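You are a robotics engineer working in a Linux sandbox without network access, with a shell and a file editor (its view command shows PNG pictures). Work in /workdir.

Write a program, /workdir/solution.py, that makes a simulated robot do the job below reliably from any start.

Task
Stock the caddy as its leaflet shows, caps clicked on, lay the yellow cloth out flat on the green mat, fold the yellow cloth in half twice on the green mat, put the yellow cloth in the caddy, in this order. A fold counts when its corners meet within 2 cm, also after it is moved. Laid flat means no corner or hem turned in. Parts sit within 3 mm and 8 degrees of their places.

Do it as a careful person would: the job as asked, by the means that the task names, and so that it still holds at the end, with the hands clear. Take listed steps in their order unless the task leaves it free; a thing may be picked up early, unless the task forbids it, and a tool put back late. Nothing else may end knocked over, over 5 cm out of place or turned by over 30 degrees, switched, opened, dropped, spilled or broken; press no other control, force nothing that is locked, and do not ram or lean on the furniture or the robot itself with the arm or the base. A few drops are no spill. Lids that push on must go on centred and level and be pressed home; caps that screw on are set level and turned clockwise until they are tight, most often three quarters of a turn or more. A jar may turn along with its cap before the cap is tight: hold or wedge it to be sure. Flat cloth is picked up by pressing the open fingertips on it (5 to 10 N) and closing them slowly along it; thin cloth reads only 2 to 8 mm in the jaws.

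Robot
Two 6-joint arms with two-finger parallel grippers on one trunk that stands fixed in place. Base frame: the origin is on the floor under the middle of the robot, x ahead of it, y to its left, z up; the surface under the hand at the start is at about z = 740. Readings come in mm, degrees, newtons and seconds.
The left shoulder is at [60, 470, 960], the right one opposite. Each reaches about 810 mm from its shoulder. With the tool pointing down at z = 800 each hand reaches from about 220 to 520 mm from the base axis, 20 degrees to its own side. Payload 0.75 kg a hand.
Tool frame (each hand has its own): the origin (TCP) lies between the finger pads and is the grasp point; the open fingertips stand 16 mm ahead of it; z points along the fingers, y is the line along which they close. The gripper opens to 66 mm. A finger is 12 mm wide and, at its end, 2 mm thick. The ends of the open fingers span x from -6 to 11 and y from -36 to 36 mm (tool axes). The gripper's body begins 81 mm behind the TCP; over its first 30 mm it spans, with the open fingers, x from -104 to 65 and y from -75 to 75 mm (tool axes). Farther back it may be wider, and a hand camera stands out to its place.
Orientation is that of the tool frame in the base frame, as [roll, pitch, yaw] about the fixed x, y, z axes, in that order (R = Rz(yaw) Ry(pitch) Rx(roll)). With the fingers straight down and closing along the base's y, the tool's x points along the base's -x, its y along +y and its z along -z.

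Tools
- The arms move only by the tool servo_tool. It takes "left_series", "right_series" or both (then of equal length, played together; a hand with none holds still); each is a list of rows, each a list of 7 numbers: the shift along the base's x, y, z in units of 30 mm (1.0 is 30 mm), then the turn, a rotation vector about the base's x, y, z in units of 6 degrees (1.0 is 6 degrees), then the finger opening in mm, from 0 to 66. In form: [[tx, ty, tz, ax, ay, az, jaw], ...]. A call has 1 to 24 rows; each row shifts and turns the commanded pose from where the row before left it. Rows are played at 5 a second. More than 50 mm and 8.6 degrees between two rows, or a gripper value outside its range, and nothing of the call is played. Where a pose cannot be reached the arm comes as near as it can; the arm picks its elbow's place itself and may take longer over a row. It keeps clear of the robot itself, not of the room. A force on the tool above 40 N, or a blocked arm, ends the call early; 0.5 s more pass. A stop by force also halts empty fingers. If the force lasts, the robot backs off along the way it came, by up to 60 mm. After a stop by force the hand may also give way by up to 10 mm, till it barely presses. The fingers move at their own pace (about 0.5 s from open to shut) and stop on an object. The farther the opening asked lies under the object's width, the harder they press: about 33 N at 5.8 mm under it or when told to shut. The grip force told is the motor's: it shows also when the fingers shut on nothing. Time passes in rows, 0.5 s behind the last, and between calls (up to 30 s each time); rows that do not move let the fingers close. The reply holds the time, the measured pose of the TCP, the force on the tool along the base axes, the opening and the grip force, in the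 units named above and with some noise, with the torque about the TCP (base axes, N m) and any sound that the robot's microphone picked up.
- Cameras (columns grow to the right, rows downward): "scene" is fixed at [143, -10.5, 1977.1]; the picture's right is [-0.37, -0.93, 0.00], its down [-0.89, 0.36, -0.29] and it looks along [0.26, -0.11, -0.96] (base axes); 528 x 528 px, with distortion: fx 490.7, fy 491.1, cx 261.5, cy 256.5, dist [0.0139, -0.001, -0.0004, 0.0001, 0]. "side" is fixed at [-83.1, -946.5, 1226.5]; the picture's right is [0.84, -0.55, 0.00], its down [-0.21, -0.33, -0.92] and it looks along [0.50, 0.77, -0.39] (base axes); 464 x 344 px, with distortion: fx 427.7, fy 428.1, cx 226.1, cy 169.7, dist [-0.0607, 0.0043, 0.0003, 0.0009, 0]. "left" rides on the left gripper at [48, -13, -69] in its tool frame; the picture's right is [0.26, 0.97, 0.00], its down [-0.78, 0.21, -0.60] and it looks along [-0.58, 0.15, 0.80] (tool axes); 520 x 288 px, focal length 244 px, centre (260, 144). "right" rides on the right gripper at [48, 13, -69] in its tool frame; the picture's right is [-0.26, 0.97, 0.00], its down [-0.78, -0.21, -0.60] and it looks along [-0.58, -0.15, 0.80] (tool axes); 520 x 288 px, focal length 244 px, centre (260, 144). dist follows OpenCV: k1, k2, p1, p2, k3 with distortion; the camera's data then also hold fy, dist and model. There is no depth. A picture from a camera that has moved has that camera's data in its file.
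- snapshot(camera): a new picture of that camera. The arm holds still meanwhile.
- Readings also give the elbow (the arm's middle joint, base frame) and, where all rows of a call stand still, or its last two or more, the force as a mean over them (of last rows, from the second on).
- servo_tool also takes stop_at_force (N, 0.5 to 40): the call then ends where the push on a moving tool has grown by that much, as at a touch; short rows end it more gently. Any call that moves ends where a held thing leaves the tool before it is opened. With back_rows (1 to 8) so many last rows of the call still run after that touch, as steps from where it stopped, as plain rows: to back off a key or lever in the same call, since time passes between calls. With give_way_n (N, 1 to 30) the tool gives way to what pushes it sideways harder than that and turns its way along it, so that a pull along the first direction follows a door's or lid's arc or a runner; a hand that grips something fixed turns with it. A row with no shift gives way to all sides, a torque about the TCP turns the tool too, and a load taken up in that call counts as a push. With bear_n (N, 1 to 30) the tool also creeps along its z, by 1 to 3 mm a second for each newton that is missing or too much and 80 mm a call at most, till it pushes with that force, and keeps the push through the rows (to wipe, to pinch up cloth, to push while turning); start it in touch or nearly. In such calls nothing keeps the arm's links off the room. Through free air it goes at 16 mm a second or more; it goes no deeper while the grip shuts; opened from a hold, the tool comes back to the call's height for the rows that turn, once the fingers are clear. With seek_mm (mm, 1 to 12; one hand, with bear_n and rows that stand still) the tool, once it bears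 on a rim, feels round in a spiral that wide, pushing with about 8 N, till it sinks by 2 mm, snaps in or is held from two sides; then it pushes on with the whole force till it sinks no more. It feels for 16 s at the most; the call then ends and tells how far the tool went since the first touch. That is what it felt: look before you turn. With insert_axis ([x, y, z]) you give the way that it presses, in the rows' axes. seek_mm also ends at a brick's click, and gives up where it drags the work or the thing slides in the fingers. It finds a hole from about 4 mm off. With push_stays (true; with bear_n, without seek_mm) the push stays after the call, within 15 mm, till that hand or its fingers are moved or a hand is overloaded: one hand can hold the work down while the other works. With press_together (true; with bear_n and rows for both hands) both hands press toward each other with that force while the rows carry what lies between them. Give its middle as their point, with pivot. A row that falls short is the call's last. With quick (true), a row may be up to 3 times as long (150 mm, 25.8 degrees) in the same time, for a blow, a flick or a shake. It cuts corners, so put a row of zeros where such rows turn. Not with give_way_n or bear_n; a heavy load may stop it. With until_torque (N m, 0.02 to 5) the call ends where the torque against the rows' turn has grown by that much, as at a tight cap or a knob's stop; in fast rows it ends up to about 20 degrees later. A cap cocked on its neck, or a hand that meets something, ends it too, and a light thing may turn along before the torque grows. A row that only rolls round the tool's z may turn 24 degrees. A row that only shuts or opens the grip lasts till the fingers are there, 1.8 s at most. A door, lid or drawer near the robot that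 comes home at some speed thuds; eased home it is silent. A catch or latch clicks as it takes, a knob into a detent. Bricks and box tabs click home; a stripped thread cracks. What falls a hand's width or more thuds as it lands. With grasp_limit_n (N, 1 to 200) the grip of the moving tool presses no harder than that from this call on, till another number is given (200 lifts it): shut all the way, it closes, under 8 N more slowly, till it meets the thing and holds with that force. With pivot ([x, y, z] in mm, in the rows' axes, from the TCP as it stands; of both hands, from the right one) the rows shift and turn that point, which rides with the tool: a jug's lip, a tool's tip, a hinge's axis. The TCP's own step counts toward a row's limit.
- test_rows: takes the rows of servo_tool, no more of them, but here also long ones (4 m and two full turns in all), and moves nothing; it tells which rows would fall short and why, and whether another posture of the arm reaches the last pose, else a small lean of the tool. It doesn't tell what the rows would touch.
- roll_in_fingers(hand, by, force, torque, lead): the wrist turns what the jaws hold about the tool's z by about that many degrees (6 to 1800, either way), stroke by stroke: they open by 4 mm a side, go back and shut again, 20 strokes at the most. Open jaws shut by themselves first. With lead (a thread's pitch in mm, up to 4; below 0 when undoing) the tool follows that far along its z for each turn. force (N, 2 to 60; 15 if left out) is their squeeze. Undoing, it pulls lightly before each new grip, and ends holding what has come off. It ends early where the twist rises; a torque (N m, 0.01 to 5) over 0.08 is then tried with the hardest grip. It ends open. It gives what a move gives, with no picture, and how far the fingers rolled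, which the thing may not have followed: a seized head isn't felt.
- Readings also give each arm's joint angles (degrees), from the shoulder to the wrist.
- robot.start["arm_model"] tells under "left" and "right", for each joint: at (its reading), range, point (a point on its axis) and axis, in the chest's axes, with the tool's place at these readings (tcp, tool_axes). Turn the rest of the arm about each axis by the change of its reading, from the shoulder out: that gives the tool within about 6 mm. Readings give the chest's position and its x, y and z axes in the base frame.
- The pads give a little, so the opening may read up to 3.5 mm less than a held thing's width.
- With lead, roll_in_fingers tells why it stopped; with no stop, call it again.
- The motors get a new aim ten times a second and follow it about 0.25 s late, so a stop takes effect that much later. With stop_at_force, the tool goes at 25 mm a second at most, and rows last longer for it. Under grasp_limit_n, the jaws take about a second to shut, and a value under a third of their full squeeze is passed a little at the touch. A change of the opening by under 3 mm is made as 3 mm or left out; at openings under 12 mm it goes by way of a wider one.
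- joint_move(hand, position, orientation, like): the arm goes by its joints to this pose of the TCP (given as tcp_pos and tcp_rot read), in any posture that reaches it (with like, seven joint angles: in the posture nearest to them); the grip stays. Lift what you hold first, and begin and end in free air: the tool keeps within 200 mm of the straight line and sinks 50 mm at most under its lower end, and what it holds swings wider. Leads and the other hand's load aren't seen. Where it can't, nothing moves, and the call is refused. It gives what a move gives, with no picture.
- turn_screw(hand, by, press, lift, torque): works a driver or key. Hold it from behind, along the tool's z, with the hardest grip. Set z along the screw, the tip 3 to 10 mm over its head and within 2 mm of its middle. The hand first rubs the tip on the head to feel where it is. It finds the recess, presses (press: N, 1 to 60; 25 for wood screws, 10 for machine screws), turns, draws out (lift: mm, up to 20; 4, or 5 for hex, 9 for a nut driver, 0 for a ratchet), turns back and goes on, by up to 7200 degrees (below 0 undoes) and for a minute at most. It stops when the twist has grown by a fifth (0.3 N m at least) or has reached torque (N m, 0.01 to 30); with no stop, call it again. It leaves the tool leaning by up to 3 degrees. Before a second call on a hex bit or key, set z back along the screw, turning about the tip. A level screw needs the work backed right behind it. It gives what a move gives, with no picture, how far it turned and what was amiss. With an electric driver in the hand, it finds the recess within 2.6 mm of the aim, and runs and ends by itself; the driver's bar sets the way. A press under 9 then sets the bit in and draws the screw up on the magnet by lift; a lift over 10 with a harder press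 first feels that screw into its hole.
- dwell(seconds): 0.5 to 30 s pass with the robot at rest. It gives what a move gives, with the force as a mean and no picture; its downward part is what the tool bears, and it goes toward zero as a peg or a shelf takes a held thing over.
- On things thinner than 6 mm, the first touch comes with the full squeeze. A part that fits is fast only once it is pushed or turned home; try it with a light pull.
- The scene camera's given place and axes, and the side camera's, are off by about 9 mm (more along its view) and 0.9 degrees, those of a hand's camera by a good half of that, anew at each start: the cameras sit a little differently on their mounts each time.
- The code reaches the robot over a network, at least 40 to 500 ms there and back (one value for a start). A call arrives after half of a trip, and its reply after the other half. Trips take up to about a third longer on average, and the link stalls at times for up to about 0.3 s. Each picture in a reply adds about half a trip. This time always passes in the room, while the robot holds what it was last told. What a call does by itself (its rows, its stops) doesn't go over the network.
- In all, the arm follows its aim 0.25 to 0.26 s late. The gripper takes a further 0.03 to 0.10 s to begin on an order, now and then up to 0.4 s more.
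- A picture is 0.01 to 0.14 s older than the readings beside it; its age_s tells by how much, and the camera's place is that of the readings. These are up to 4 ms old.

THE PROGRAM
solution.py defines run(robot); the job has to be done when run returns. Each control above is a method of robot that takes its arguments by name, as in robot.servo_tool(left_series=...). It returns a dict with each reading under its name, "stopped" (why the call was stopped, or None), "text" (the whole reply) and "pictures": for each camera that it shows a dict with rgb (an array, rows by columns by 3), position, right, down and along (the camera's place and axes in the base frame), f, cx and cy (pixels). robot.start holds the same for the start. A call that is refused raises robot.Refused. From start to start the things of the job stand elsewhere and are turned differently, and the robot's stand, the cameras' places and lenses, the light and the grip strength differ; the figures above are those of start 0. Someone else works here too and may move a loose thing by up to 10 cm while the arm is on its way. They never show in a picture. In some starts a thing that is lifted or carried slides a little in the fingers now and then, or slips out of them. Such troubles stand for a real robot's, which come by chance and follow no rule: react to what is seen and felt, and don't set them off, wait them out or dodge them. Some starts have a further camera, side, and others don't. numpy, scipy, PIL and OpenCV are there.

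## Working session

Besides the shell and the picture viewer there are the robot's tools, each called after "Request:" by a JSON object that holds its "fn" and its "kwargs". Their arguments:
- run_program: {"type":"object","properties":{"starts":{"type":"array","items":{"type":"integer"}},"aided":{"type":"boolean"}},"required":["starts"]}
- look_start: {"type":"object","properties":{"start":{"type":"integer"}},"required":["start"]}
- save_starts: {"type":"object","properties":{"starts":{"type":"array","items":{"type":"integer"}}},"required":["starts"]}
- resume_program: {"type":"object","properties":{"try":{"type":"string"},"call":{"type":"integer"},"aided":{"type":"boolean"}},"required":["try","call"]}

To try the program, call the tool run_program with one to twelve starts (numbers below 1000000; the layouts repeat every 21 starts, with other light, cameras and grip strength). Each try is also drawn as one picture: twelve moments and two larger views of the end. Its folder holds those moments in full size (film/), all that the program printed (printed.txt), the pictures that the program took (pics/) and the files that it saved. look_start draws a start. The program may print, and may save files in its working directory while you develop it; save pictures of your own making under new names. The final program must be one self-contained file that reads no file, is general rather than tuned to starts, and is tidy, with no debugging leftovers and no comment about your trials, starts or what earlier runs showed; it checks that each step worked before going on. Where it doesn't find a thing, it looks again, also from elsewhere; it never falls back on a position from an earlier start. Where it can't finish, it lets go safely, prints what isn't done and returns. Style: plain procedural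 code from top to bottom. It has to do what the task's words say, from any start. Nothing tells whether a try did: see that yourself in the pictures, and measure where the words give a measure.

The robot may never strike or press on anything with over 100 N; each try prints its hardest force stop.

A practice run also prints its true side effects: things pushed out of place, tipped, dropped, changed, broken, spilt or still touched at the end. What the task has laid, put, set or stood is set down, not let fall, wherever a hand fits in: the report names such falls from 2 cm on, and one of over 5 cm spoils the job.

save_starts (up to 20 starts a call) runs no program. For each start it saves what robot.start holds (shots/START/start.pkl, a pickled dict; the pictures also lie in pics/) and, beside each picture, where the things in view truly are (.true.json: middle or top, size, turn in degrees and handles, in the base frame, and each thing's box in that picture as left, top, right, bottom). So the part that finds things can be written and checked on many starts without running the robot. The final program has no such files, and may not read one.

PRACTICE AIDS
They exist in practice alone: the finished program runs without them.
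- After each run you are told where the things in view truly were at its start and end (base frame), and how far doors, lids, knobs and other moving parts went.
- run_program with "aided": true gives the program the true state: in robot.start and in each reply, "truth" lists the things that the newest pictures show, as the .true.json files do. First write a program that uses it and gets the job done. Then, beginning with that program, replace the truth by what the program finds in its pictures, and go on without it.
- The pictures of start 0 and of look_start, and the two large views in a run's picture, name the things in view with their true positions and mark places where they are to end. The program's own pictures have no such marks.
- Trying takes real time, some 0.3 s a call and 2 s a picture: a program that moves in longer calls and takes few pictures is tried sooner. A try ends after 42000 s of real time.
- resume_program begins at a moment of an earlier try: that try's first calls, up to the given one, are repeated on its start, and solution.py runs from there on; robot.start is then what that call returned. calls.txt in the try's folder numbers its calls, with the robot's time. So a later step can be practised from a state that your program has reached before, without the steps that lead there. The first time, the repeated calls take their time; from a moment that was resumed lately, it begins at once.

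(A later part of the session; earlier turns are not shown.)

```bash
cd /workdir && cat src/stock.py
```

```text
# ---------------------------------------------------------------- stocking the caddy

HOLES = {"bottle": (101.5, 69.5), "tube": (101.5, 21.7), "brush": (101.5, -20), "puffer": (101.5, -67.3)}
CLOSES = {"lid": "tube", "cap": "bottle"}
SEAT_HEIGHT = {"bottle": 4, "tube": 4, "brush": 4, "puffer": 4, "lid": 76, "cap": 90}  # of the foot, over the mat
ENTRY_HEIGHT = {"bottle": 26, "tube": 26, "brush": 26, "puffer": 26, "lid": 87, "cap": 110}
GRIP_HEIGHT = {"bottle": 60, "tube": 60, "brush": 62, "puffer": 50, "lid": 10, "cap": 12}
GRIP_FORCE = {"bottle": 25, "tube": 20, "brush": 25, "puffer": 28, "lid": 28, "cap": 28}
SQUEEZED = {"puffer": (31, 72)}  # heights between which the grip changes a part's outline
ENTRY_TILT = {"puffer": 6}  # degrees by which a soft part leans outwards as it enters its hole
PAD = np.array([4.0, 0, 8])  # the middle of the pads, in the tool's frame
CARRY_HEIGHT = 122.0
EARLY = 6.5  # a part that stops so far above its seat's mouth hangs lower in the fingers than it looked
PART_VIEWS = {"right": [((380, -430, 1020), 0, -20), ((360, -240, 1020), 20, -22), ((350, -100, 985), 50, -8)],
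              "left": [((345, 130, 1000), -48, -14)]}


def seat_of(name):
    return from_caddy(np.array([*HOLES[CLOSES.get(name, name)], SEAT_HEIGHT[name]], float))


def grip_width(name, across=0):
    if name == "brush":
        return 2 * (section(name, 50)[0] if across else BRUSH_HALF_WIDTH)
    return 2 * section(name, GRIP_HEIGHT[name])[0]


def gripper_pieces(opening):
    """Points all over each finger and each block of the gripper's body, in the tool's frame."""
    fingers = [np.array([[x, side * (opening / 2 + share * min(2 + 0.48 * d, 23)), TIP - d] for d in range(0, 85, 4)
                         for x in np.linspace(max(-0.42 * d, -29), min(10 + 0.27 * d, 27), 3 + d // 10)
                         for share in (0.1, 1)]) for side in (-1, 1)]
    blocks = [(np.linspace(-32, 22, 5), np.linspace(-76, 76, 13), (-68, -97)),
              (np.linspace(35, 66, 3), np.linspace(-5, 28, 3), (-66, -90)),
              (np.linspace(-106, -40, 5), np.linspace(-48, 48, 7), (-92, -135))]
    return fingers + [np.vstack([grid(xs, ys, z) for z in zs]) for xs, ys, zs in blocks]


def clearance(points, but=None):
    """The least distance from these points to the caddy, its leaflet and the parts."""
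    local = to_caddy(points)
    gaps = [np.max(np.abs(local) - CADDY_HIGH, 1), S["leaflet"] + 0.3 * local[:, 2] - points[:, 0]]
    for name, foot in [*S["feet"].items(), *((name, seat_of(name)) for name in S["seated"])]:
        if name not in (but, CLOSES.get(but)):
            heights, radii, _ = zip(*PROFILES[name])
            z = points[:, 2] - foot[2]
            radius = BRUSH_HALF_WIDTH if name == "brush" else np.interp(z, heights, radii)
            gaps.append(np.maximum(np.linalg.norm((points - foot)[:, :2], axis=1) - radius, z - heights[-1]))
    return np.min(gaps)


def strain(hand, pose):
    """How awkward a pose is for an arm: 0 when easy, over 100 when out of the question."""
    q, span = joints_at(hand, pose), wrist_span(hand, pose)
    return (200 * (not within_limits(hand, q) or span > 594) + max(0, span - 560) / 4 + max(0, 30 - abs(q[4]))
            + max(0, abs(q[3]) - 40) / 4 + max(0, abs(q[5]) - 110) / 4)


def would_reach(hand, poses):
    last, rows = tool_pose(hand), []
    for pose in poses:
        rows.append([*((pose[0] - last[0]) / 30).tolist(), *(turn_vector(pose[1] @ last[1].T) / 6).tolist(), OPEN])
        last = pose
    return not any("fall short" in key for key in call("test_rows", **{hand + "_series": rows}))


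def grip_pose(name, foot, azimuth, lean):
    return pose_with(PAD, foot + GRIP_HEIGHT[name] * UP, tool_frame(azimuth, lean))


def grip_cost(name, foot, azimuth, lean, opening, rise):
    pose = grip_pose(name, foot, azimuth, lean)
    points = np.vstack(gripper_pieces(opening)) @ pose[1].T + pose[0]
    to_heap = np.linalg.norm(points[points[:, 2] < TABLE + 35, None, :2] - S["heap"][:, :2], axis=2)
    return (max(strain("right", pose), strain("right", shifted(pose, rise * UP)))
            + 4 * max(0, 7 - clearance(points, name)) + max(0, 12 - np.min(to_heap, initial=99))
            + abs(wrap(azimuth - radial("right", foot))) / 40)


def plan_grips(name, foot, yaw):
    """Ways to carry a part to its seat, best first: lean, azimuth at the pick, azimuth at the seat, width held."""
    seat, plans = seat_of(name), []
    for lean in (0, 8, 14, 20, 26, 32, 38, 44):
        entering = lean - ENTRY_TILT.get(name, 0)
        if name == "brush":
            pairs = [(yaw + k + flip, S["caddy"][2] + k, grip_width(name, k)) for k in (0, 90, -90) for flip in (-180, 0, 180)]
        else:
            azimuth = min(range(-45, 91, 15), key=lambda a: grip_cost(name, seat, a, entering, grip_width(name) + 6, 50))
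            pairs = [(a, azimuth, grip_width(name)) for a in radial("right", foot) + np.arange(-90, 91, 15)]
        plans += [(grip_cost(name, foot, pick, lean, width + 16, CARRY_HEIGHT) + abs(lean - 18) / 6
                   + grip_cost(name, seat, place, entering, width + 6, 50), lean, pick, place, width)
                  for pick, place, width in pairs]
    dbg("plans", [np.round(p, 1).tolist() for p in sorted(plans)[:2]])
    return [plan[1:] for plan in sorted(plans) if plan[0] < 200]


def note_heap(views):
    """Notes where on the mat the crumpled cloth lies."""
    places = grid(np.arange(250, 720, 10), S["caddy"][1] + np.arange(-200, 520, 10), TABLE + 4)
    free = np.array([sample(view["free"], project(view, places), order=0) for view in views])
    cloth = np.array([sample(colour_map(view, "cloth"), project(view, places)) for view in views])
    S["heap"] = places[(cloth * free).sum(0) > 0.75 * free.sum(0) + 0.2]


def note_parts(views):
    feet = {name: find_part(name, views) for name in PROFILES if name not in S["seated"]}
    S["feet"] = {name: foot for name, foot in feet.items() if foot is not None}
    note_heap(views)


def survey(hand, aside=0.0):
    return [look_from(hand, (np.add(place, (0, aside, 0)), tool_frame(azimuth, lean)))
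            for place, azimuth, lean in PART_VIEWS[hand]]


def look_round(attempt):
    """Finds anew the parts that are still on the mat, from other places with each attempt."""
    views = []
    for hand in ("right", "left"):
        views += survey(hand, (40.0, 0.0, -60.0)[attempt % 3])
        swing({hand: PARKED[hand]})
    note_parts(views + [overview()])


def rise(hand, z):
    pose = tool_pose(hand)
    if pose[0][2] < z:
        go(hand, (at(pose[0], z), pose[1]))


def descend(hand, pose, stages):
    """Comes down on a pose in stages, each of which puts right what the last one missed."""
    for height in stages:
        if not go(hand, shifted(pose, height * UP), step=26):
            return False
    return True


def pick_part(name, attempt):
    """Takes a standing part. Returns its pose in the tool's frame and the yaw it is to get, or None."""
    foot = S["feet"][name]
    middle = foot + height_of(name) / 2 * UP
    azimuth, least = radial("right", foot) + (0, 30, -30)[attempt % 3], max(0.38 - 0.04 * attempt, 0.26)
    first = look_from("right", viewpoint("right", middle, azimuth, 5, 200, 890))
    by_colour, score = search_part(name, [first], foot, 15)
    x, fit = max((fit_standing(name, [first], start) for start in (foot, by_colour)), key=lambda found: found[1])
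    dbg("first", name, x, round(score, 2), round(fit, 2))
    if score < 0.25 or fit < least:
        return None
    foot = S["feet"][name] = at(x, TABLE)
    for lean, azimuth, place, width in plan_grips(name, foot, x[2])[:8]:
        grip = grip_pose(name, foot, azimuth, lean)
        above = shifted(grip, (height_of(name) + 32 - GRIP_HEIGHT[name]) * UP)
        high = at(grip[0], max(890, above[0][2])), grip[1]
        if would_reach("right", [high, grip]):
            break
    else:
        return None
    swing({"right": high})
    go("right", above, above)
    second = look("right")
    (x2, fit), yaw = fit_part(name, [second], standing, np.array([8, 8, 10.0]), x, (14, 8, 4, 2.5)), x[2]
    x = fit_part(name, [first, second], standing, np.array([8, 8, 10.0]), x2, (4, 2.5))[0]
    dbg("second", x2, round(fit, 2), x, lean, round(azimuth), place)
    if fit < least:
        return None
    if name == "brush":
        azimuth += x[2] - yaw
    grip = grip_pose(name, at(x, TABLE), azimuth, lean)
    S["jaw"]["right"] = min(width + 16, OPEN)
    if not descend("right", grip, (30, 12, 0)):
        return None
    dbg("off", tool_pose("right")[0] - grip[0])
    still(["right"], [0], grasp_limit_n=GRIP_FORCE[name])
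    dbg("width", reading("right", "gripper_width"), reading("right", "grasp_force"))
    if abs(reading("right", "gripper_width") - width + 1.5) > 7:
        still(["right"], [min(width + 16, OPEN)])
        return None
    p, R = tool_pose("right")
    yaw = x[2] if name == "brush" else azimuth
    held = (at(x, TABLE) - p) @ R * [1, 0, 1], R.T @ turn([0, 0, yaw])
    return held, yaw + place - azimuth - S["caddy"][2]


def tool_for(held, foot, yaw):
    return pose_with(held[0], foot, turn([0, 0, yaw]) @ held[1].T)


def held_pose(held):
    p, R = tool_pose("right")
    return p + R @ held[0], R @ held[1]


def blanked(view, pieces, margin):
    """The view with these convex pieces, each a set of points, left out."""
    hidden = np.zeros(view["free"].shape, np.uint8)
    for points in pieces:
        cv2.fillConvexPoly(hidden, cv2.convexHull(np.clip(project(view, points), -3000, 3000).astype(np.int32)), 1)
    return dict(view, free=view["free"] * (1 - cv2.dilate(hidden, np.ones((2 * margin + 1,) * 2, np.uint8))))


def without(view, poses):
    """The view with these parts, given with their poses, left out."""
    stacks = [rings(name, 20) @ R.T + p for name, (p, R) in poses.items()]
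    return blanked(view, [np.vstack(pair) for stack in stacks for pair in zip(stack, stack[1:])], 3)


def without_gripper(view, hand, margin):
    if view["name"] == hand:
        return view
    p, R = tool_pose(hand)
    return blanked(view, [points @ R.T + p for points in gripper_pieces(reading(hand, "gripper_width"))], margin)


def in_front(view, pose, but=None):
    """The poses of the seated parts that are nearer to the camera than a pose."""
    poses = {name: (seat_of(name), turn([0, 0, S["caddy"][2]])) for name in S["seated"] if name != but}
    distance = np.linalg.norm((pose[0] - view["t"])[:2])
    return {name: other for name, other in poses.items()
            if np.linalg.norm((other[0] - view["t"])[:2]) < distance - 20 or CLOSES.get(name, "") == but}


def hole_rims():
    """Samples of the rims of the rack's empty holes, in the caddy's frame."""
    out = [np.zeros((0, 9))]
    for name in set(HOLES) - set(S["seated"]):
        corners = rings(name)[0] + 0.5 * np.array([towards(a) for a in np.arange(0, 360, 7.5)])
        if name == "brush":
            corners = np.array([[7.5, 13.5, 0], [-7.5, 13.5, 0], [-7.5, -13.5, 0], [7.5, -13.5, 0]])
        corners = corners[::2 if name != "brush" else 1] + at(HOLES[name], RACK_HIGH[2])
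        out += [line_samples(a, b, np.cross(unit(b - a), UP), 2.5) for a, b in zip(corners, np.roll(corners, -1, 0))]
    return np.vstack(out)


def sunk(pose):
    """The heights on a part that the rack hides."""
    return -1, TABLE + RACK_HIGH[2] + 2 - pose[0][2]


def rack_edges(view, radius):
    """Edges of the caddy, of its empty holes and of the parts that stand in it, all placed in the room."""
    upright = turn([0, 0, S["caddy"][2]])
    seated = {name: (seat_of(name), upright) for name in S["seated"]}
    bare = without(view, seated)
    points, pixels, normals = caddy_edges(bare, radius)
    edges = [(from_caddy(points), pixels, normals)]
    rims = hole_rims()
    rims = np.c_[from_caddy(rims[:, :3]), rims[:, 3:6] @ upright.T, rims[:, 6:] @ upright.T]
    if len(rims):
        pixels, normals, found = find_edges(bare, np.minimum(brightness(view), 90), rims, radius, 5)
        edges.append((rims[found, :3], pixels[found], normals[found]))
    for name, pose in seated.items():
        points, pixels, normals = part_edges(without(view, in_front(view, pose, name)), name, pose, radius,
                                             sunk(pose))[0]
        edges.append((points @ upright.T + pose[0], pixels, normals))
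    return [np.vstack(column) for column in zip(*edges)]


def fit_held(name, held, views):
    """Fits the held part and the rack in both hands' views.

    Returns how much of the part's outline agrees; how it lies in the fingers; the same with the arm's own error added,
    to steer by; the cameras' drift; and the caddy's."""
    p, R = tool_pose("right")
    grip = held[0] + held[1][:, 2] * GRIP_HEIGHT[name]

    def in_tool(x):
        turned = turn([x[15], x[16], 0]) @ held[1] @ turn([0, 0, x[17]])
        return grip + x[12:15] - turned[:, 2] * GRIP_HEIGHT[name], turned

    def scene(x):
        fitted = [dict(view, R=view["R"] @ turn(y[:3]), t=view["t"] + y[3:] - at(x[18:], 0))
                  for view, y in zip(views, (x[:6], x[6:12]))]
        swivel = fitted[1]["R"] @ views[1]["R"].T
        foot, axes = in_tool(x)
        return fitted, (fitted[1]["t"] + swivel @ (p + R @ foot - views[1]["t"]), swivel @ R @ axes)

    def errors(x):
        fitted, (foot, axes) = scene(x)
        return (np.concatenate([edge_errors(view, *edges) for view, edges in zip(fitted, rack)]),
                np.concatenate([edge_errors(view, e[0] @ axes.T + foot, *e[1:]) for view, (e, _) in zip(fitted, part)]))

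    start = x = np.r_[S.get("drift", np.zeros(12)), np.zeros(8)]
    drift = 1.0 if "drift" in S else 3.0
    spread = np.r_[[0.3] * 3, [2 * drift] * 3, [0.2] * 3, [drift] * 3, 2, 0.7, 3, 1.5, 4, 2.5, 1, 1]
    for radius in (10, 6, 4, 2.5, 2.5):
        fitted, pose = scene(x)
        rack = [rack_edges(without(without_gripper(view, "right", 4), {name: pose}), radius) for view in fitted]
        part = [part_edges(without(without_gripper(view, "right", 0), in_front(view, pose)), name, pose, radius, hidden)
                for view, hidden in zip(fitted, (sunk(pose), SQUEEZED.get(name, sunk(pose))))]
        x = least_squares(lambda x: np.r_[0.5 * softened(np.concatenate(errors(x)), radius / 4), (x - start) / spread],
                          x, x_scale=spread, max_nfev=8).x
    fit = (np.abs(errors(x)[1]) < 1.3).sum() / max(sum(count for _, count in part), 25)
    foot, axes = scene(np.r_[x[:18], 0, 0])[1]
    dbg("sight", x, round(fit, 2), [len(e[0]) for e in rack], [len(e[0][0]) for e in part], name)
    return fit, in_tool(x), ((foot - p) @ R, R.T @ axes), x[:12] * np.repeat([0, 1, 0, 1], 3), at(x[18:], 0)


def sight(name, held):
    """Sees how the held part lies, as `fit_held` tells it. If that fits poorly, the part may have slid in the fingers."""
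    still(["right"], [0])
    views = [look(hand) for hand in HANDS]
    best = fit_held(name, held, views)
    for slid in (22, 11, -9):
        if best[0] < 0.62:
            other = fit_held(name, (held[0] + slid * held[1][:, 2], held[1]), views)
            dbg("slid", slid, round(best[0], 2), round(other[0], 2), ((other[1][0] - held[0]) @ held[1]).round())
            best = other if other[0] > max(best[0] + 0.12, 0.57) else best
    fit, held, steer, S["drift"], crept = best
    S["caddy"] = S["caddy"] + crept
    return held, steer, fit


def tilt(axes):
    return np.degrees(np.arccos(min(axes[2, 2], 1.0)))


def caddy_agreement(view):
    """The share of the caddy's visible outline that is found where the caddy is thought to be."""
    view = without(without_gripper(view, "right", 5), {name: standing([*seat_of(name)[:2], 0]) for name in S["seated"]})
    fitted, edges = fitted_to_caddy(view, (8, 4, 2.5), (0.4, 0.4, 0.4, 3, 3, 3))
    outline = from_caddy(box_outline(CADDY_LOW, CADDY_HIGH, to_caddy(view["t"]), 6)[:, :3])
    moved = np.linalg.norm(fitted["t"] - view["t"])
    share = len(edges[0]) / max(sample(view["free"], project(fitted, outline), order=0).sum(), 20)
    dbg("caddy agrees", round(share, 2), round(moved, 1))
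    return share if moved < 9 else 0


def find_caddy(hand):
    """Finds the caddy anew after it has been moved."""
    middle = from_caddy(np.zeros(3))
    views = [without_gripper(look_from(hand, viewpoint(hand, middle, radial(hand, middle) + azimuth, 10, 450)), "right", 5)
             for azimuth in (-15, 5)]
    caddy = max((search_caddy(view, S["caddy"], 120) for view in views), key=lambda found: found[1])[0]
    for radius in (12, 8, 4, 2.5):
        edges = [caddy_edges(view, radius, caddy) for view in views]
        caddy = least_squares(lambda x: softened(np.concatenate(
            [edge_errors(view, from_caddy(e[0], x), *e[1:]) for view, e in zip(views, edges)] + [0.01 * (x - caddy)]),
            radius / 4), caddy).x
    dbg("caddy", S["caddy"], "->", caddy)
    S["caddy"] = caddy


def watch(name):
    """Brings the left hand's camera to bear on a part's seat, making sure of the caddy's place."""
    for attempt in range(2):
        target = at(seat_of(name), TABLE + 0.5 * ENTRY_HEIGHT[name] + 20)
        view = look_from("left", viewpoint("left", target, radial("left", target) + 7, 24, 320, 920))
        if attempt or caddy_agreement(view) > 0.4:
            return
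        find_caddy("left")


def mouth_of(name):
    """The mouth of a part's seat, and axes there: outwards from the shoulder, leftwards and up."""
    mouth = at(seat_of(name), TABLE + ENTRY_HEIGHT[name])
    return mouth, turn([0, 0, radial("right", mouth)])


def off_mouth(name, steer):
    mouth, axes = mouth_of(name)
    dbg("   at", (held_pose(steer)[0] - mouth) @ axes, reading("right", "contact_force"), S["sounds"])
    return (held_pose(steer)[0] - mouth) @ axes


def lead_foot(name, steer, *offsets, step=9):
    """Shifts the tool so that the held part's foot passes through these offsets from the mouth of its seat."""
    now, axes = off_mouth(name, steer), mouth_of(name)[1]
    go("right", *[shifted(tool_pose("right"), axes @ (offset - now)) for offset in np.array(offsets)], step=step, rest=1)
    return off_mouth(name, steer)


def upright_at(name, held, yaw, offset):
    mouth, axes = mouth_of(name)
    return tool_for(held, mouth + axes @ offset, yaw + S["caddy"][2])


def insert(name, steer, yaw):
    """Lowers the part into its seat until it bears there. False if it has met the rim instead.

    A part for the rack lands a little short and slides outwards until it sinks in; a cap comes straight down.
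    A soft part would swivel in the fingers rather than slide on the rim, so it is tilted and dips in edge first."""
    mouth, axes = mouth_of(name)
    depth, lean = ENTRY_HEIGHT[name] - SEAT_HEIGHT[name], ENTRY_TILT.get(name, 0)
    if lean:
        slide_in = [(-3.5, 0, -1), (-2, 0, -2), (-0.5, 0, -3), (1, 0, -4), (1, 0, -5.5)]
    else:
        slide_in = [(x * (name in HOLES), 0, z) for x, z in ((-2.5, -2), (-1.25, -3.5), (0, -5))]
    short, dip, S["sounds"] = slide_in[0][0], lean / 4, ""
    go("right", pose_with(steer[0], mouth + axes @ [short - 2, -1, 6 + dip], turn(lean * axes[:, 1]) @ tool_pose("right")[1]),
       step=9, rest=1)
    for _ in range(3):
        off = lead_foot(name, steer, (short, 0, 2 + dip))
        if off[2] > EARLY + dip:
            return False
        if abs(off[0] - short) < 1.6 and abs(off[1]) < 0.7:
            break
    off = lead_foot(name, steer, *slide_in)
    if off[2] > -3:
        off = lead_foot(name, steer, (0, -1.5, -3), (0, 1.5, -3), (0, 0, -3.5))
    if off[2] > -3:
        return False
    for height in (-0.6 * depth, -depth, -depth):
        if off[2] > 2 - depth:
            go("right", upright_at(name, steer, yaw, (0, 0, height)), step=9, rest=1)
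            off = off_mouth(name, steer)
    if name in CLOSES and off[2] > 5 - depth:
        off = lead_foot(name, steer, *[(*(4 * towards(a)[:2]), off[2]) for a in range(0, 361, 60)], (0, 0, off[2] - 2))
    return off[2] < (6 if name in CLOSES else 10) - depth and press(["right"], 4)


def press_until_snap(pose):
    """Bears down harder and harder until something snaps, or the tool sinks well below a pose. True if it has snapped."""
    for force in (12, 19, 26, 32):
        if "snap" not in S["sounds"] and tool_pose("right")[0][2] > pose[0][2] - 4:
            press(["right"], force)
            dbg("   press", force, tool_pose("right")[0] - pose[0], reading("right", "contact_force"), S["sounds"], true_off(S["name"]))
    press(["right"], 0)
    return "snap" in S["sounds"]


def click_on(name, held):
    """Presses home a cap or lid that sits on its neck: as it is held, and if it slides in the grip, with the fingertips.

    True if it has snapped on; otherwise it is taken again."""
    grip = tool_pose("right")
    on_top = pose_with(np.array([9, 0, TIP]), held_pose(held)[0] + (height_of(name) - 4) * UP, grip[1])
    S["name"] = name  # dev
    if press_until_snap(grip):
        return True
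    release(name)
    still(["right"], [0])
    if descend("right", on_top, (22, 5)) and press_until_snap(on_top):
        return True
    go("right", shifted(tool_pose("right"), 25 * UP))
    still(["right"], [grip_width(name) + 16])
    descend("right", grip, (22, 0))
    still(["right"], [0], grasp_limit_n=GRIP_FORCE[name])
    return False


def is_seated(name, steer):
    foot, axes = held_pose(steer)
    off = foot - seat_of(name)
    return np.linalg.norm(off[:2]) < 5.5 and off[2] < 11 and tilt(axes) < 8


def seat_part(name, held, yaw):
    """Brings the held part over its seat and sets it in. Returns how it lies in the fingers, and True if it is in."""
    go("right", upright_at(name, held, yaw, (-45, -20, CARRY_HEIGHT - ENTRY_HEIGHT[name])), step=30)
    watch(name)
    steer, aims = held, [(0, 0), (0, 0), (0, -2), (0, 2), (2, 0), (-2, 0), (1, -3.5), (1, 3.5)]
    for attempt in range(11):
        if reading("right", "gripper_width") < 4 or not aims:
            break
        off = off_mouth(name, steer)
        if off[2] < 10:
            lead_foot(name, steer, (*off[:2], 20), step=20)
            watch(name)
        go("right", *[upright_at(name, steer, yaw, offset) for offset in ((-26, -12, 26), (-10, -5, 13))], step=20)
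        held, steer, fit = sight(name, held)
        if fit < 0.35 - 0.01 * attempt or off_mouth(name, steer)[2] < 6 or tilt(held_pose(steer)[1]) > 3.5 + attempt / 3:
            continue
        aim = mouth_of(name)[1] @ at(aims.pop(0), 0) @ tool_pose("right")[1]
        if not insert(name, (steer[0] - aim, steer[1]), yaw):
            if off_mouth(name, steer)[2] > EARLY:
                held = held[0] - EARLY * held[1][:, 2], held[1]
            continue
        if name in CLOSES:
            seated = click_on(name, held)
        else:
            press(["right"], 0)
            held, steer, fit = sight(name, held)
            seated = fit > 0.3 and is_seated(name, steer)
        if seated:
            return held, True
    return held, False


def carry_height(held):
    go("right", shifted(tool_pose("right"), (TABLE + CARRY_HEIGHT - held_pose(held)[0][2]) * UP), step=30)


def release(name):
    still(["right"], [min(max(reading("right", "gripper_width"), grip_width(name)) + 12, OPEN)])
    go("right", shifted(tool_pose("right"), (height_of(name) - GRIP_HEIGHT[name] + 35) * UP), step=20)


def set_part(name, held, yaw):
    """Carries the held part to its seat and sets it in. If it will not go in, it is stood back where it was."""
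    foot, axes = held_pose(held)
    S["feet"].pop(name)
    carry_height(held)
    held, seated = seat_part(name, held, yaw)
    if seated:
        release(name)
        S["seated"].append(name)
    elif reading("right", "gripper_width") > 4:
        swing({"left": PARKED["left"]})
        carry_height(held)
        pose = tool_for(held, at(foot, TABLE), heading(axes[:, 0]))
        descend("right", pose, (CARRY_HEIGHT, 30, 10, 0))
        release(name)
    return seated


def stock(name):
    for attempt in range(6):
        rise("right", 890)
        if attempt or name not in S["feet"]:
            look_round(attempt)
        got = name in S["feet"] and pick_part(name, attempt)
        done = got and set_part(name, *got)
        swing({"left": PARKED["left"]})
        if done:
            print(f"The {name} is in its place.")
            return
    raise Stuck(f"the {name} could not be put in its place")


def parts_out_of_place():
    """Looks at the rack once more. Returns the parts that do not show in their places."""
    target = from_caddy(np.array([RACK_LOW[0] + 30, 0, 50]))
    view = look_from("right", viewpoint("right", target, S["caddy"][2] + 8, 15, 340, 930))
    return [name for name in PROFILES
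            if name not in CLOSES.values() and search_part(name, [view], seat_of(name), 0)[1] < 0.12]
```

```bash
cd /workdir && cat src/main.py && cat runs/076_start134/dbg.txt | tail -80
```

```text
# ---------------------------------------------------------------- the job

def prepare():
    """Finds the caddy, calibrates both arms and the scene camera on it, and finds the parts."""
    S["aside"] = plan_aside(look("scene")["t"])
    for unsure, needed in ((135, 3), (210, 3), (330, 2)):
        first_sight(overview(), (520.0, -150.0, 0.0), 330)
        views = []
        for hand in ("right", "left"):
            seen, fitting = calibrate(hand, unsure * (hand == "right"))
            if fitting < needed:
                break
            views += seen + survey(hand)
            swing({hand: PARKED[hand]})
        else:
            S["leaflet"] = S["caddy"][0] + 158
            learn_scene()
            return note_parts(views)
    raise Stuck("the caddy was not found")


def draw_back():
    """Sets down whatever a hand still holds, and takes both hands clear."""
    for hand in HANDS:
        if reading(hand, "grasp_force") > 3 and reading(hand, "gripper_width") > SHUT + 0.6:
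            p, R = tool_pose(hand)
            go(hand, (at(p, TABLE + 25), R), step=10, stop_at_force=10)
            still([hand], [min(reading(hand, "gripper_width") + 20, OPEN)])
        rise(hand, 930)
    swing(PARKED, OPEN)


def run(robot):
    begin(robot)
    try:
        prepare()
        for name in PROFILES:
            stock(name)
        rise("right", 930)
        stow_cloth()
        astray = parts_out_of_place()
        print(f"Not done: {', '.join(astray)} no longer in place." if astray
              else "The caddy is stocked, and the cloth lies folded in it.")
    except (Stuck, ValueError) as problem:
        left_over = [name for name in PROFILES if name not in S["seated"]] + ["cloth"]
        print(f"Not finished: {problem}. Not done: {', '.join(left_over)}.")
    try:
        draw_back()
    except Stuck as problem:
        print(f"The hands could not be drawn back: {problem}.")
[138 168s]    at [-4.9 -1.4  6.1] [-16.0, -4.5, 0.3] 
[139 169s]    at [-2.5 -0.9  1.9] [-16.9, -5.4, 0.6] 
[139 169s]    at [-2.5 -0.9  1.9] [-16.9, -5.4, 0.6] 
[140 170s]    at [-2.1 -0.6  2. ] [-16.0, -5.7, -0.2] 
[140 170s]    at [-2.1 -0.6  2. ] [-16.0, -5.7, -0.2] 
[141 172s]    at [ 0.4 -0.2 -5.2] [-16.3, -7.0, 1.0] 
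[142 173s]    at [ -0.   -0.2 -12. ] [-16.6, -6.2, 0.9] 
[143 174s]    at [  0.8  -0.4 -20.1] [0.2, -0.1, 4.6] 
[148 177s] sight [ 0.1 -0.   0.1  2.3 -0.8  0.6  0.  -0.  -0.1 -0.6  0.1  1.   0.5  0.6 -0.2 -0.6  2.7  0.4 -0.  -0.2] 0.7 [280, 85] [16, 46] brush
[154 187s] first puffer [414.4 -68.    3.1] 0.84 0.98
[154 187s] plans [[1.1, 20.0, 48.6, 45.0, 41.4], [1.4, 20.0, 33.6, 45.0, 41.4]]
[158 190s] second [413.4 -67.3   3.1] 0.91 [413.6 -67.6  -2.4] 20 49 45
[161 193s] off [-1.   0.2 -0.8]
[162 195s] width 34.3 23.8
[166 203s] caddy agrees 0.95 3.1
[166 203s]    at [-44.8 -17.1 103.1] [-9.8, -1.8, -0.2] 
[170 205s] sight [ 0.1  0.1  0.1  2.6 -1.   0.8 -0.  -0.1 -0.  -0.4 -0.2  1.   0.2 -0.1  3.2  4.5 -1.3 -0.4 -0.3  0.4] 0.76 [280, 71] [48, 58] puffer
[170 205s]    at [-8.2 -9.1  9.2] [-11.4, -1.9, 1.9] 
[170 205s]    at [-8.2 -9.1  9.2] [-11.4, -1.9, 1.9] 
[170 205s]    at [-8.2 -9.1  9.2] [-11.4, -1.9, 1.9] 
[171 208s]    at [-9.  -9.4 13.7] [0.7, 0.6, -7.5] 
[173 209s] caddy agrees 0.86 3.7
[177 211s] sight [ 0.1  0.1  0.1  2.7 -0.9  0.8 -0.  -0.1 -0.  -0.4 -0.3  0.9  1.1 -0.1 -0.   0.2 -0.7 -0.3 -0.   0.1] 0.74 [296, 69] [50, 53] puffer
[177 211s]    at [-9.2 -6.2 18.6] [-11.1, -1.8, 0.6] 
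[178 214s]    at [-5.8 -0.7  8.5] [-14.6, -2.5, 1.2] 
[179 214s]    at [-3.6 -0.5  4.2] [-9.6, -3.3, 1.7] 
[179 214s]    at [-3.6 -0.5  4.2] [-9.6, -3.3, 1.7] 
[180 216s]    at [ 1.9  0.1 -4. ] [-10.4, -2.1, 4.5] 
[181 217s]    at [ 5.6  0.9 -4.4] [13.8, 3.0, 6.3] 
[182 219s]    at [ 10.3   2.5 -10.9] [0.2, 0.6, 17.0] 
[183 220s]    at [  5.7   2.6 -14.7] [3.7, 2.1, 20.2] 
[184 222s] STOP stopped in row 3 (right hand): the held thing left the tool; the commanded pose is now the measured one []
[184 222s]    at [-17.1 -11.9 -44.4] [6.3, -0.1, 1.0] 
[200 243s] seen lid [ 320.2 -151.3  -55.3] 0.65 0.95
[200 243s] seen cap [ 472.3 -417.9  -17.2] 0.75 0.98
[215 260s] seen lid [ 320.3 -150.8  -11.7] 0.8 0.98
[215 260s] seen cap [ 471.1 -417.5   10.1] 0.82 0.95
[230 277s] seen lid [ 320.1 -150.3   17.4] 0.74 0.98
[230 277s] seen cap [ 472.  -416.9  -38.7] 0.76 1.0
[245 294s] seen lid [ 320.1 -150.2   23.6] 0.64 0.97
[245 294s] seen cap [ 473.2 -416.7  -10. ] 0.72 0.96
[260 311s] seen lid [ 320.2 -150.6  -17.8] 0.76 0.96
[260 311s] seen cap [ 471.2 -416.7  -26.2] 0.83 0.93
[263 315s] first lid [ 320.5 -151.8  -19.8] 0.93 0.97
[263 315s] plans [[3.1, 20.0, -9.3, 75.0, 24.6], [3.5, 20.0, -24.3, 75.0, 24.6]]
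[267 320s] second [ 317.1 -151.   -17.2] 0.94 [ 317.1 -151.   -17.6] 20 -9 75
[270 323s] off [0.2 2.6 0.4]
[271 324s] width 24.7 25.9
[275 332s] caddy agrees 0.84 3.3
[275 332s]    at [-45.1 -18.2  34.9] [-9.9, -2.0, -0.5] 
[279 334s] sight [ 0.1 -0.3  0.2  1.3 -1.8  1.8  0.  -0.2  0.1 -1.1 -1.1 -0.4 -0.7  0.5  1.5 -0.2  0.1 -0.   1.1  1. ] 0.88 [328, 185] [12, 34] lid
[279 334s]    at [-14.4  -6.3   9.1] [-14.4, -4.4, -0.1] 
[280 337s]    at [-0.8 -0.9  4.7] [-15.2, -5.7, 0.4] 
[281 338s]    at [ 0.2 -1.1  2.9] [-15.2, -6.0, 1.1] 
[281 338s]    at [ 0.2 -1.1  2.9] [-15.2, -6.0, 1.1] 
[282 339s]    at [-1.  -0.6 -2. ] [6.1, 1.6, 2.5] 
[282 339s]    at [-1.  -0.6 -2. ] [6.1, 1.6, 2.5] 
[283 340s]    at [ 0.9 -0.4 -0.9] [1.1, -0.1, 3.2] 
[283 340s]    at [ 0.9 -0.4 -0.9] [1.1, -0.1, 3.2] 
[284 342s]    at [-1.4  0.1 -4.9] [3.8, 0.8, 0.6] 
[285 343s]    at [-0.3  0.3 -5.4] [3.9, 0.9, 2.9] 
[286 344s]    at [  0.2   1.  -11.1] [2.2, 0.6, 4.5] 
[288 346s]    press 12 [-0.8 -0.9 -1. ] [9.3, 3.7, 15.3] snap (array([-1.5,  3.3]), 0.0, 1)
[295 356s] first cap [ 472.7 -417.9   15. ] 0.93 1.0
[295 356s] plans [[2.9, 20.0, 82.2, 30.0, 22.0], [3.1, 20.0, -52.8, 30.0, 22.0]]
[299 361s] second [ 473.2 -419.8   14. ] 0.99 [ 473.2 -419.7   14.3] 20 82 30
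[302 364s] off [-0.1 -0.1 -2. ]
[303 365s] width 20.6 25.5
[307 372s] caddy agrees 0.99 1.4
[307 372s]    at [-41.9 -20.   11.8] [-9.9, -5.9, 0.3] snap
[311 374s] sight [ 0.2 -0.1  0.3 -0.5 -0.   2.8 -0.2 -0.3  0.  -0.4 -3.   1.3  0.4  0.5  1.2 -0.2 -0.9  0.  -0.2  1.5] 0.9 [302, 266] [9, 32] cap
[311 374s]    at [-13.9 -11.9  12.3] [-13.1, -6.9, -1.3] snap
[312 377s]    at [-2.6 -0.6  5.6] [-14.3, -7.6, -0.3] 
[313 378s]    at [ 0.3 -0.6  1.9] [-13.4, -7.9, -0.3] 
[313 378s]    at [ 0.3 -0.6  1.9] [-13.4, -7.9, -0.3] 
[314 379s]    at [-1.8  0.2 -7.1] [-2.4, -2.2, 3.6] 
[315 380s]    at [  1.9   0.1 -10.6] [-13.9, -8.1, 0.1] 
[316 381s]    at [ -1.5   1.  -20. ] [-1.0, -1.7, 3.5] 
[318 384s]    press 12 [-0.  -0.3 -0.5] [6.5, 2.9, 14.9]  (array([-2.5,  1.5]), 1.0, 1)
[319 385s]    press 19 [-0.4 -0.8 -1.6] [13.6, 6.1, 21.1] snap (array([-2.5,  1.5]), 0.0, 1)
```

```bash
cd /workdir && cat src/parts.py && cat pr.py && cat exp/h1.py && cat exp/h3.py && cat mkh.py && cat b.sh
```

```text
# ---------------------------------------------------------------- finding the parts

# Profiles from the foot up: height, radius and the colour above that height. For the flat brush, half its thickness.
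PROFILES = {
    "bottle": [(0, 17, "blue"), (28, 17, "pale"), (68, 17, "blue"), (75, 16.5, "blue"), (82, 11, "pale"),
               (86, 11, "pale"), (87, 9, "pale"), (96, 9, "pale"), (97, 6, "pale"), (106, 6, "pale")],
    "tube": [(0, 12, "pale"), (72, 12, "pale"), (73, 11, "pale"), (76, 11, "pale"), (77, 8, "any"), (83, 8, "any")],
    "brush": [(0, 7, "yellow"), (30, 7, "yellow"), (58, 5, "any"), (67, 5, "dark"), (68, 4.2, "dark"), (90, 4.2, "dark")],
    "puffer": [(0, 14, "red"), (26, 14, "red"), (32, 18, "red"), (40, 20.4, "red"), (48, 21, "red"), (57, 19.6, "red"),
               (65, 16, "red"), (71, 11, "red"), (75, 4.5, "dark"), (112, 1.5, "dark")],
    "lid": [(0, 12.3, "green"), (16, 12.3, "green")],
    "cap": [(0, 11, "orange"), (24, 11, "orange")]}
BRUSH_HALF_WIDTH = 12.6
HUES = {"blue": (205, 22, 0.5), "red": (0, 13, 0.6), "orange": (23, 9, 0.45), "yellow": (45, 10, 0.62),
        "green": (122, 17, 0.45), "cloth": (40, 17, 0.4)}


def colour_map(view, colour):
    """How much each pixel looks like a colour, from 0 to 1."""
    maps = view.setdefault("maps", {})
    if colour not in maps:
        hue, sat, val = hue_sat_val(view)
        level = mat_brightness(view)
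        if colour == "mat":
            maps[colour] = mat_colour(view) * (1 - colour_map(view, "green"))
        elif colour == "any":
            maps[colour] = 1 - colour_map(view, "mat")
        elif colour == "pale":
            maps[colour] = ramp(sat, 0.3 + 0.12 * hue_near(hue, 80, 45), 0.2) * ramp(val, 0.5 * level, 0.7 * level)
        elif colour == "dark":
            maps[colour] = ramp(val, 0.75 * level, 0.55 * level) * ramp(sat, 0.55, 0.4)
        else:
            middle, width, least = HUES[colour]
            dim = 0.35 * level if colour == "cloth" else 0.08
            maps[colour] = hue_near(hue, middle, width) * ramp(sat, least - 0.08, least + 0.08) * ramp(val, dim, 1.6 * dim)
    return maps[colour]


def height_of(name):
    return PROFILES[name][-1][0]


def section(name, z):
    """Radius and colour at a height."""
    heights, radii, colours = zip(*PROFILES[name])
    return np.interp(z, heights, radii), colours[np.searchsorted(heights, z, "right") - 1]


def rings(name, step=4.0):
    """Points on a part's surface in its own frame, ring above ring."""
    heights = np.union1d([row[0] for row in PROFILES[name]], np.arange(0, height_of(name), step))
    round_ = np.array([towards(a) for a in np.arange(0, 360, 7.5)])
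    square = round_ / np.linalg.norm(round_, 5, axis=1, keepdims=True)
    radii = [section(name, z)[0] for z in heights]
    return np.array([(square * [r, BRUSH_HALF_WIDTH, 0] if name == "brush" else r * round_) + z * UP
                     for r, z in zip(radii, heights)])


def part_evidence(view, name, feet):
    """For each place of the foot: how far a view speaks for the part standing there, and how much of it is in sight."""
    facing = at((view["t"] - feet).T, np.zeros(len(feet))).T
    facing /= np.maximum(np.linalg.norm(facing, axis=1, keepdims=True), 1e-6)
    across = np.cross(facing, UP)
    total, seen, levels = np.zeros(len(feet)), np.zeros(len(feet)), np.linspace(0.1, 0.92, 7) * height_of(name)
    for z in levels:
        radius, colour = section(name, z)
        like, mat = colour_map(view, colour), colour_map(view, "mat")
        wide = 1.3 * (BRUSH_HALF_WIDTH if name == "brush" else radius) + 4
        inside = project(view, feet + z * UP + radius * np.array([0.6 * facing + k * across for k in (-0.5, 0.5)]))
        outside = project(view, feet + z * UP + wide * np.array([-across, across]))
        free = sample(view["free"], inside, order=0).mean(0)
        total += free * ((sample(like, inside) - 0.7 * sample(mat, inside)).mean(0)
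                         - 0.8 * (sample(like, outside) * sample(view["free"], outside, order=0)).mean(0))
        seen += free
    ground = project(view, feet + 30 * np.array([-across, across, facing]))
    total += 0.25 * seen * (sample(colour_map(view, "mat"), ground).max(0) - 1)
    return total / len(levels), seen / len(levels)


def part_scores(name, views, feet):
    """How well the views together speak for a part at each place of its foot; and the evidence of each view."""
    evidence = np.array([part_evidence(view, name, feet) for view in views])
    return evidence[:, 0].sum(0) / (evidence[:, 1].sum(0) + 0.08 * len(views)), evidence


def search_part(name, views, near, reach):
    """The place near another at which a part's colours fit best, and its score."""
    for span, step in ((reach, 3), (6, 1)):
        feet = near + grid(*[np.arange(-span, span + 1, step)] * 2, 0)
        scores = part_scores(name, views, feet)[0]
        near = feet[scores.argmax()]
    return near, scores.max()


def silhouette(view, points):
    """Those points of a stack of rings that lie on its outline in a view: their indices, pixels and normals."""
    pixels = project(view, points)
    low = np.clip(pixels.reshape(-1, 2).min(0), -300, 800) - 8
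    scaled = np.clip((pixels - low) * 3, 0, 3000)
    mask = np.zeros(tuple(scaled.reshape(-1, 2).max(0)[::-1].astype(int) + 24), np.uint8)
    for pair in zip(scaled, scaled[1:]):
        cv2.fillConvexPoly(mask, cv2.convexHull(np.rint(np.vstack(pair)).astype(np.int32)), 1)
    depth = cv2.distanceTransform(mask, cv2.DIST_L2, 5)
    scaled = scaled.reshape(-1, 2)
    chosen = np.flatnonzero(sample(depth, scaled) < 1.8)
    slope = np.gradient(cv2.GaussianBlur(mask.astype(np.float32), (0, 0), 4))
    normals = -np.c_[sample(slope[1], scaled[chosen]), sample(slope[0], scaled[chosen])]
    normals /= np.maximum(np.linalg.norm(normals, axis=1, keepdims=True), 1e-9)
    _, spread = np.unique(np.rint(scaled[chosen] / 6), axis=0, return_index=True)
    return chosen[spread], pixels.reshape(-1, 2)[chosen[spread]], normals[spread]


def colour_borders(view, name, pose, own):
    """Points on the near side of a part where one colour meets another: as `silhouette`, with the colour inside."""
    out = []
    for below, above in zip(PROFILES[name], PROFILES[name][1:]):
        if below[2] != above[2] and above[1] > 4.6:
            ring = own[own[:, 0, 2] == above[0]][0]
            placed = ring @ pose[1].T + pose[0]
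            outward = np.cross(np.roll(placed, -1, 0) - np.roll(placed, 1, 0), pose[1][:, 2])
            near = np.flatnonzero([unit(n) @ unit(view["t"] - p) > 0.25 for n, p in zip(outward, placed)])
            way, colour = (-1, above[2]) if below[2] in ("pale", "any") else (1, below[2])
            for k in near:
                before, here, after, up = project(view, np.array([placed[k - 1], placed[k], placed[(k + 1) % len(ring)],
                                                                  placed[k] + way * pose[1][:, 2]]))
                normal = unit((after - before)[::-1] * [1, -1])
                out.append((ring[k], here, normal * np.sign(normal @ (up - here)), colour))
    return out


def part_edges(view, name, pose, radius, hidden=None):
    """Points of a part's edges in its own frame with the pixels found for them and normals; and how many were sought.

    Points between the two heights in `hidden` are left out."""
    own = rings(name)
    chosen, start, normals = silhouette(view, own @ pose[1].T + pose[0])
    sought = [(point, pixel, normal, section(name, point[2])[1])
              for point, pixel, normal in zip(own.reshape(-1, 3)[chosen], start, normals)]
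    points, start, normals, colours = map(np.array, zip(*sought, *colour_borders(view, name, pose, own)))
    steps = np.arange(-radius - 2, radius + 2.01, 0.5)
    line = start[:, None] + steps[:, None] * normals[:, None]
    rgb = cv2.GaussianBlur(view["rgb"].astype(np.float32), (0, 0), 0.7)
    profile = np.stack([sample(rgb[..., c], line) for c in range(3)], -1)
    change = np.linalg.norm(profile[:, 5:-3] - profile[:, 3:-5], axis=2)
    like = np.zeros(line.shape[:2])
    for colour in set(colours):
        like[colours == colour] = sample(colour_map(view, colour), line[colours == colour])
    free = sample(view["free"], line, order=0)
    change *= free[:, 8:] * free[:, :-8]
    steps = steps[4:-4]
    strength = change * (0.1 + like[:, :-8]) * (1.25 - like[:, 8:]) * np.exp(-0.7 * (steps / radius)**2)
    row, best = np.arange(len(points)), np.clip(strength.argmax(1), 1, len(steps) - 2)
    before, peak, after = change[row, best - 1], change[row, best], change[row, best + 1]
    offset = steps[best] + 0.5 * np.clip(0.5 * (before - after) / np.minimum(before - 2 * peak + after, -1e-6), -1, 1)
    in_sight = free[:, free.shape[1] // 2] > 0
    if hidden:
        in_sight &= (points[:, 2] < hidden[0]) | (points[:, 2] > hidden[1])
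    found = (strength[row, best] > 3) & in_sight
    return (points[found], (start + offset[:, None] * normals)[found], normals[found]), in_sight.sum()


def fit_part(name, views, pose_for, spread, start, radii=(6, 4, 2.5)):
    """Fits the numbers that `pose_for` turns into a pose. Returns them and the share of the outline that agrees."""
    x = np.array(start, float)

    def errors(x):
        p, R = pose_for(x)
        return np.concatenate([edge_errors(view, e[0] @ R.T + p, *e[1:]) for view, (e, _) in zip(views, edges)])

    for radius in radii:
        edges = [part_edges(view, name, pose_for(x), radius) for view in views]
        x = least_squares(lambda x: np.r_[softened(errors(x), radius / 4), (x - start) / spread], x, x_scale=spread).x
    return x, (np.abs(errors(x)) < 1.3).sum() / max(sum(count for _, count in edges), 25)


def standing(x):
    return at(x, TABLE), turn([0, 0, x[2]])


def fit_standing(name, views, foot):
    """Place and yaw of a part that stands near `foot`, and how well that fits."""
    fits = [fit_part(name, views, standing, np.array([8, 8, 40.0]), [foot[0], foot[1], yaw])
            for yaw in (np.arange(-75, 90, 30) if name == "brush" else [0])]
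    return max(fits, key=lambda fit: fit[1])


def find_part(name, views):
    """Where on the mat a part stands, or None. Its colours suggest places, and its outline decides between them."""
    x, y, _ = S["caddy"]
    feet = grid(np.arange(S["front"] + 14, x + 160, 6), np.arange(y - 300, y + 480, 6), TABLE)
    feet = feet[(np.abs(to_caddy(feet)[:, :2]) > CADDY_HIGH[:2] + 5).any(1)]
    (scores, evidence), highest, best = part_scores(name, views, feet), 0.7, None
    for _ in range(3):
        i = scores.argmax()
        speaks, seen = evidence[:, :, i].T
        clearest = [views[k] for k in np.argsort(-seen - 0.3 * speaks)[:3] if seen[k] > 0.3]
        if clearest and scores[i] > max(0.15, highest - 1):
            foot, score = search_part(name, views, feet[i], 0)
            place, fit = fit_standing(name, clearest, foot)
            dbg("seen", name, place, round(score, 2), round(fit, 2))
            if fit > 0.4 and score + fit > highest:
                highest, best = score + fit, at(place, TABLE)
        scores[np.linalg.norm(feet - feet[i], axis=1) < 35] = -1
    return best
# offline replay of an unaided run from its own pictures (joints from the camera poses)
from offl import *
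import offl,json,glob,time,sys
np.set_printoptions(precision=1,suppress=True,linewidth=170)
offl.shots=lambda *a:None; offl.report=lambda *a:None; offl.true_off=lambda *a:None
MIR={'left':np.array([-1,1,1,-1,1,-1]),'right':np.ones(6)}
def picture(run,n,cam):
    j=json.load(open(f'runs/{run}/pics/{n:03d}_{cam}.json')); j['rgb']=cv2.imread(f'runs/{run}/pics/{n:03d}_{cam}.png')[:,:,::-1].copy(); return j
def pose_of(j,hand):
    u,_,v=np.linalg.svd(np.array([j['right'],j['down'],j['along']]).T); c=camera_in_tool(hand); R=u@v@c['R'].T; return np.array(j['position'])-R@c['t'],R
def listing(run):
    return sorted((int(b.split('_')[0]),b[:-4].split('_')[1]) for b in map(os.path.basename,glob.glob(f'runs/{run}/pics/*.png')))
class PicBot:
    Refused=RuntimeError
    def __init__(s,run):
        s.run=run; s.L=[l for l in listing(run) if l[0]>0]; s.n=0; s.w=4.0; s.rep={'time':0.0,'stopped':None}; s.q={}; s.trace=[]; s.loud=False
        for h in HANDS:
            s.set(h,pose_of(picture(run,0,h),h)); s.rep[h+'_gripper_width']=66.0; s.rep[h+'_grasp_force']=0.0; s.rep[h+'_contact_force']=np.zeros(3)
        s.start=dict(s.rep)
    def set(s,h,pose,near=None):
        s.q[h]=joints_for(h,pose,near); s.rep[h+'_joint angles']=np.insert(s.q[h]*MIR[h],2,0); s.rep[h+'_tcp_pos']=chain(h,s.q[h])[2][0]
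    def servo_tool(s,**kw):
        n=max(len(kw.get(h+'_series',[])) for h in HANDS); assert 1<=n<=24
        for i in range(n):
            for h in HANDS:
                if h+'_series' not in kw: continue
                r=np.array(kw[h+'_series'][i]); assert np.isfinite(r).all() and 0<=r[6]<=66,r
                p,R=chain(h,s.q[h])[2]; s.set(h,(p+30*r[:3],turn(6*r[3:6])@R),s.q[h]); s.rep[h+'_gripper_width']=max(r[6],s.w)
            S['reading']=dict(s.rep); s.trace.append({h:(tool_pose(h),s.rep[h+'_gripper_width']) for h in HANDS})
        s.rep['time']+=1; return dict(s.rep)
    def snapshot(s,camera):
        s.n=next(n for n,c in s.L if n>s.n and c==camera); j=picture(s.run,s.n,camera)
        if s.loud: print('   [pic',s.n,camera,']')
        if camera in HANDS: s.set(camera,pose_of(j,camera))
        return dict(s.rep,pictures={camera:j})
    def test_rows(s,**k): return {}
def prepared(run):
    f=f'v/prep_{run}.pkl'; rb=PicBot(run); begin(rb)
    if os.path.exists(f): st,rb.n=pickle.load(open(f,'rb')); S.update(st)
    else:
        prepare(); st={k:S[k] for k in('gain','feet','model','caddy','front','leaflet','aside','heap')}; st['fingers']={h:None for h in HANDS}; pickle.dump((st,rb.n),open(f,'wb'))
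    return rb
def stocked(run):
    rb=prepared(run); S['feet']={}; S['seated']=list(PROFILES); return rb
def view_at(n,cam,width=66.0):
    rb=S['robot']; rb.n=n-1
    if cam in HANDS: rb.rep[cam+'_gripper_width']=width
    v=look(cam); v['n']=n; return v
if __name__=='__main__':
    for k in sys.argv[1:]:
        t=time.time(); rb=prepared('066_start'+k); print(k,round(time.time()-t),S['caddy'],S['front'],rb.n,S['model']['right'],{k:v[:2].round().tolist() for k,v in S['feet'].items()},flush=True)
def run(robot):
    begin(robot); S.update(PREP); S['fingers']=dict.fromkeys(HANDS)
    if 'time' not in robot.start: call('dwell',seconds=0.5)
    S['seated']=['bottle','tube','brush']; [S['feet'].pop(k) for k in S['seated']]
    real=globals()['lead_foot']
    def lead(name,steer,*o,**k):
        off=real(name,steer,*o,**k); look('left'); t=true(NAMES[name])
        dbg('      TRUE',np.array(o[-1],float),'est',off,'true',true_off(name),'w',reading('right','gripper_width'),{k:v for k,v in (t or {}).items() if k in('axes','up','foot','tilt','centre')}); return off
    globals()['lead_foot']=lead
    real2=globals()['sight']
    def sight2(name,held):
        r=real2(name,held); mouth,axes=mouth_of(name); foot,ax=held_pose(r[1])
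        dbg('   SIGHT held',r[0][0],'est middle off',(foot+56*ax[:,2]-seat_of(name))[:2],foot[2]-TABLE-4,'tilt',ax[:,2]*57,'true',true_off(name),true(NAMES[name])); return r
    globals()['sight']=sight2
    real3=globals()['look_round']
    def stop(a): raise Stuck('again')
    globals()['look_round']=stop
    try: stock('puffer')
    except Stuck as e: print(e)
    look('left'); dbg('END',true_off('puffer'))
def run(robot):
    setup(robot)
    real=globals()['insert']; out=[]
    def counted(name,*a):
        r=real(name,*a); out.append(name[:2]+str(int(bool(r)))); return r
    globals()['insert']=counted
    for name in PROFILES:
        try: stock(name)
        except Stuck as e: print(e)
    rise("right", 930); look('scene'); print(' '.join(out))
# mkh.py RUN exp.py : embed the offline state of an unaided run
import sys,pickle,base64
st,n=pickle.load(open(f'v/prep_{sys.argv[1]}.pkl','rb'))
open('exp/state.py','w').write(f'import pickle,base64\nPREP=pickle.loads(base64.b64decode({base64.b64encode(pickle.dumps(st))!r}))\n')
#!/bin/sh
# b.sh exp/x.py : library + experiment -> solution.py
cd /workdir; L=""; for m in kin cam motion calib survey parts stock cloth fold main; do [ -f src/$m.py ] && L="$L src/$m.py"; done
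python3 build.py $L "$@"
python3 lint.py
```

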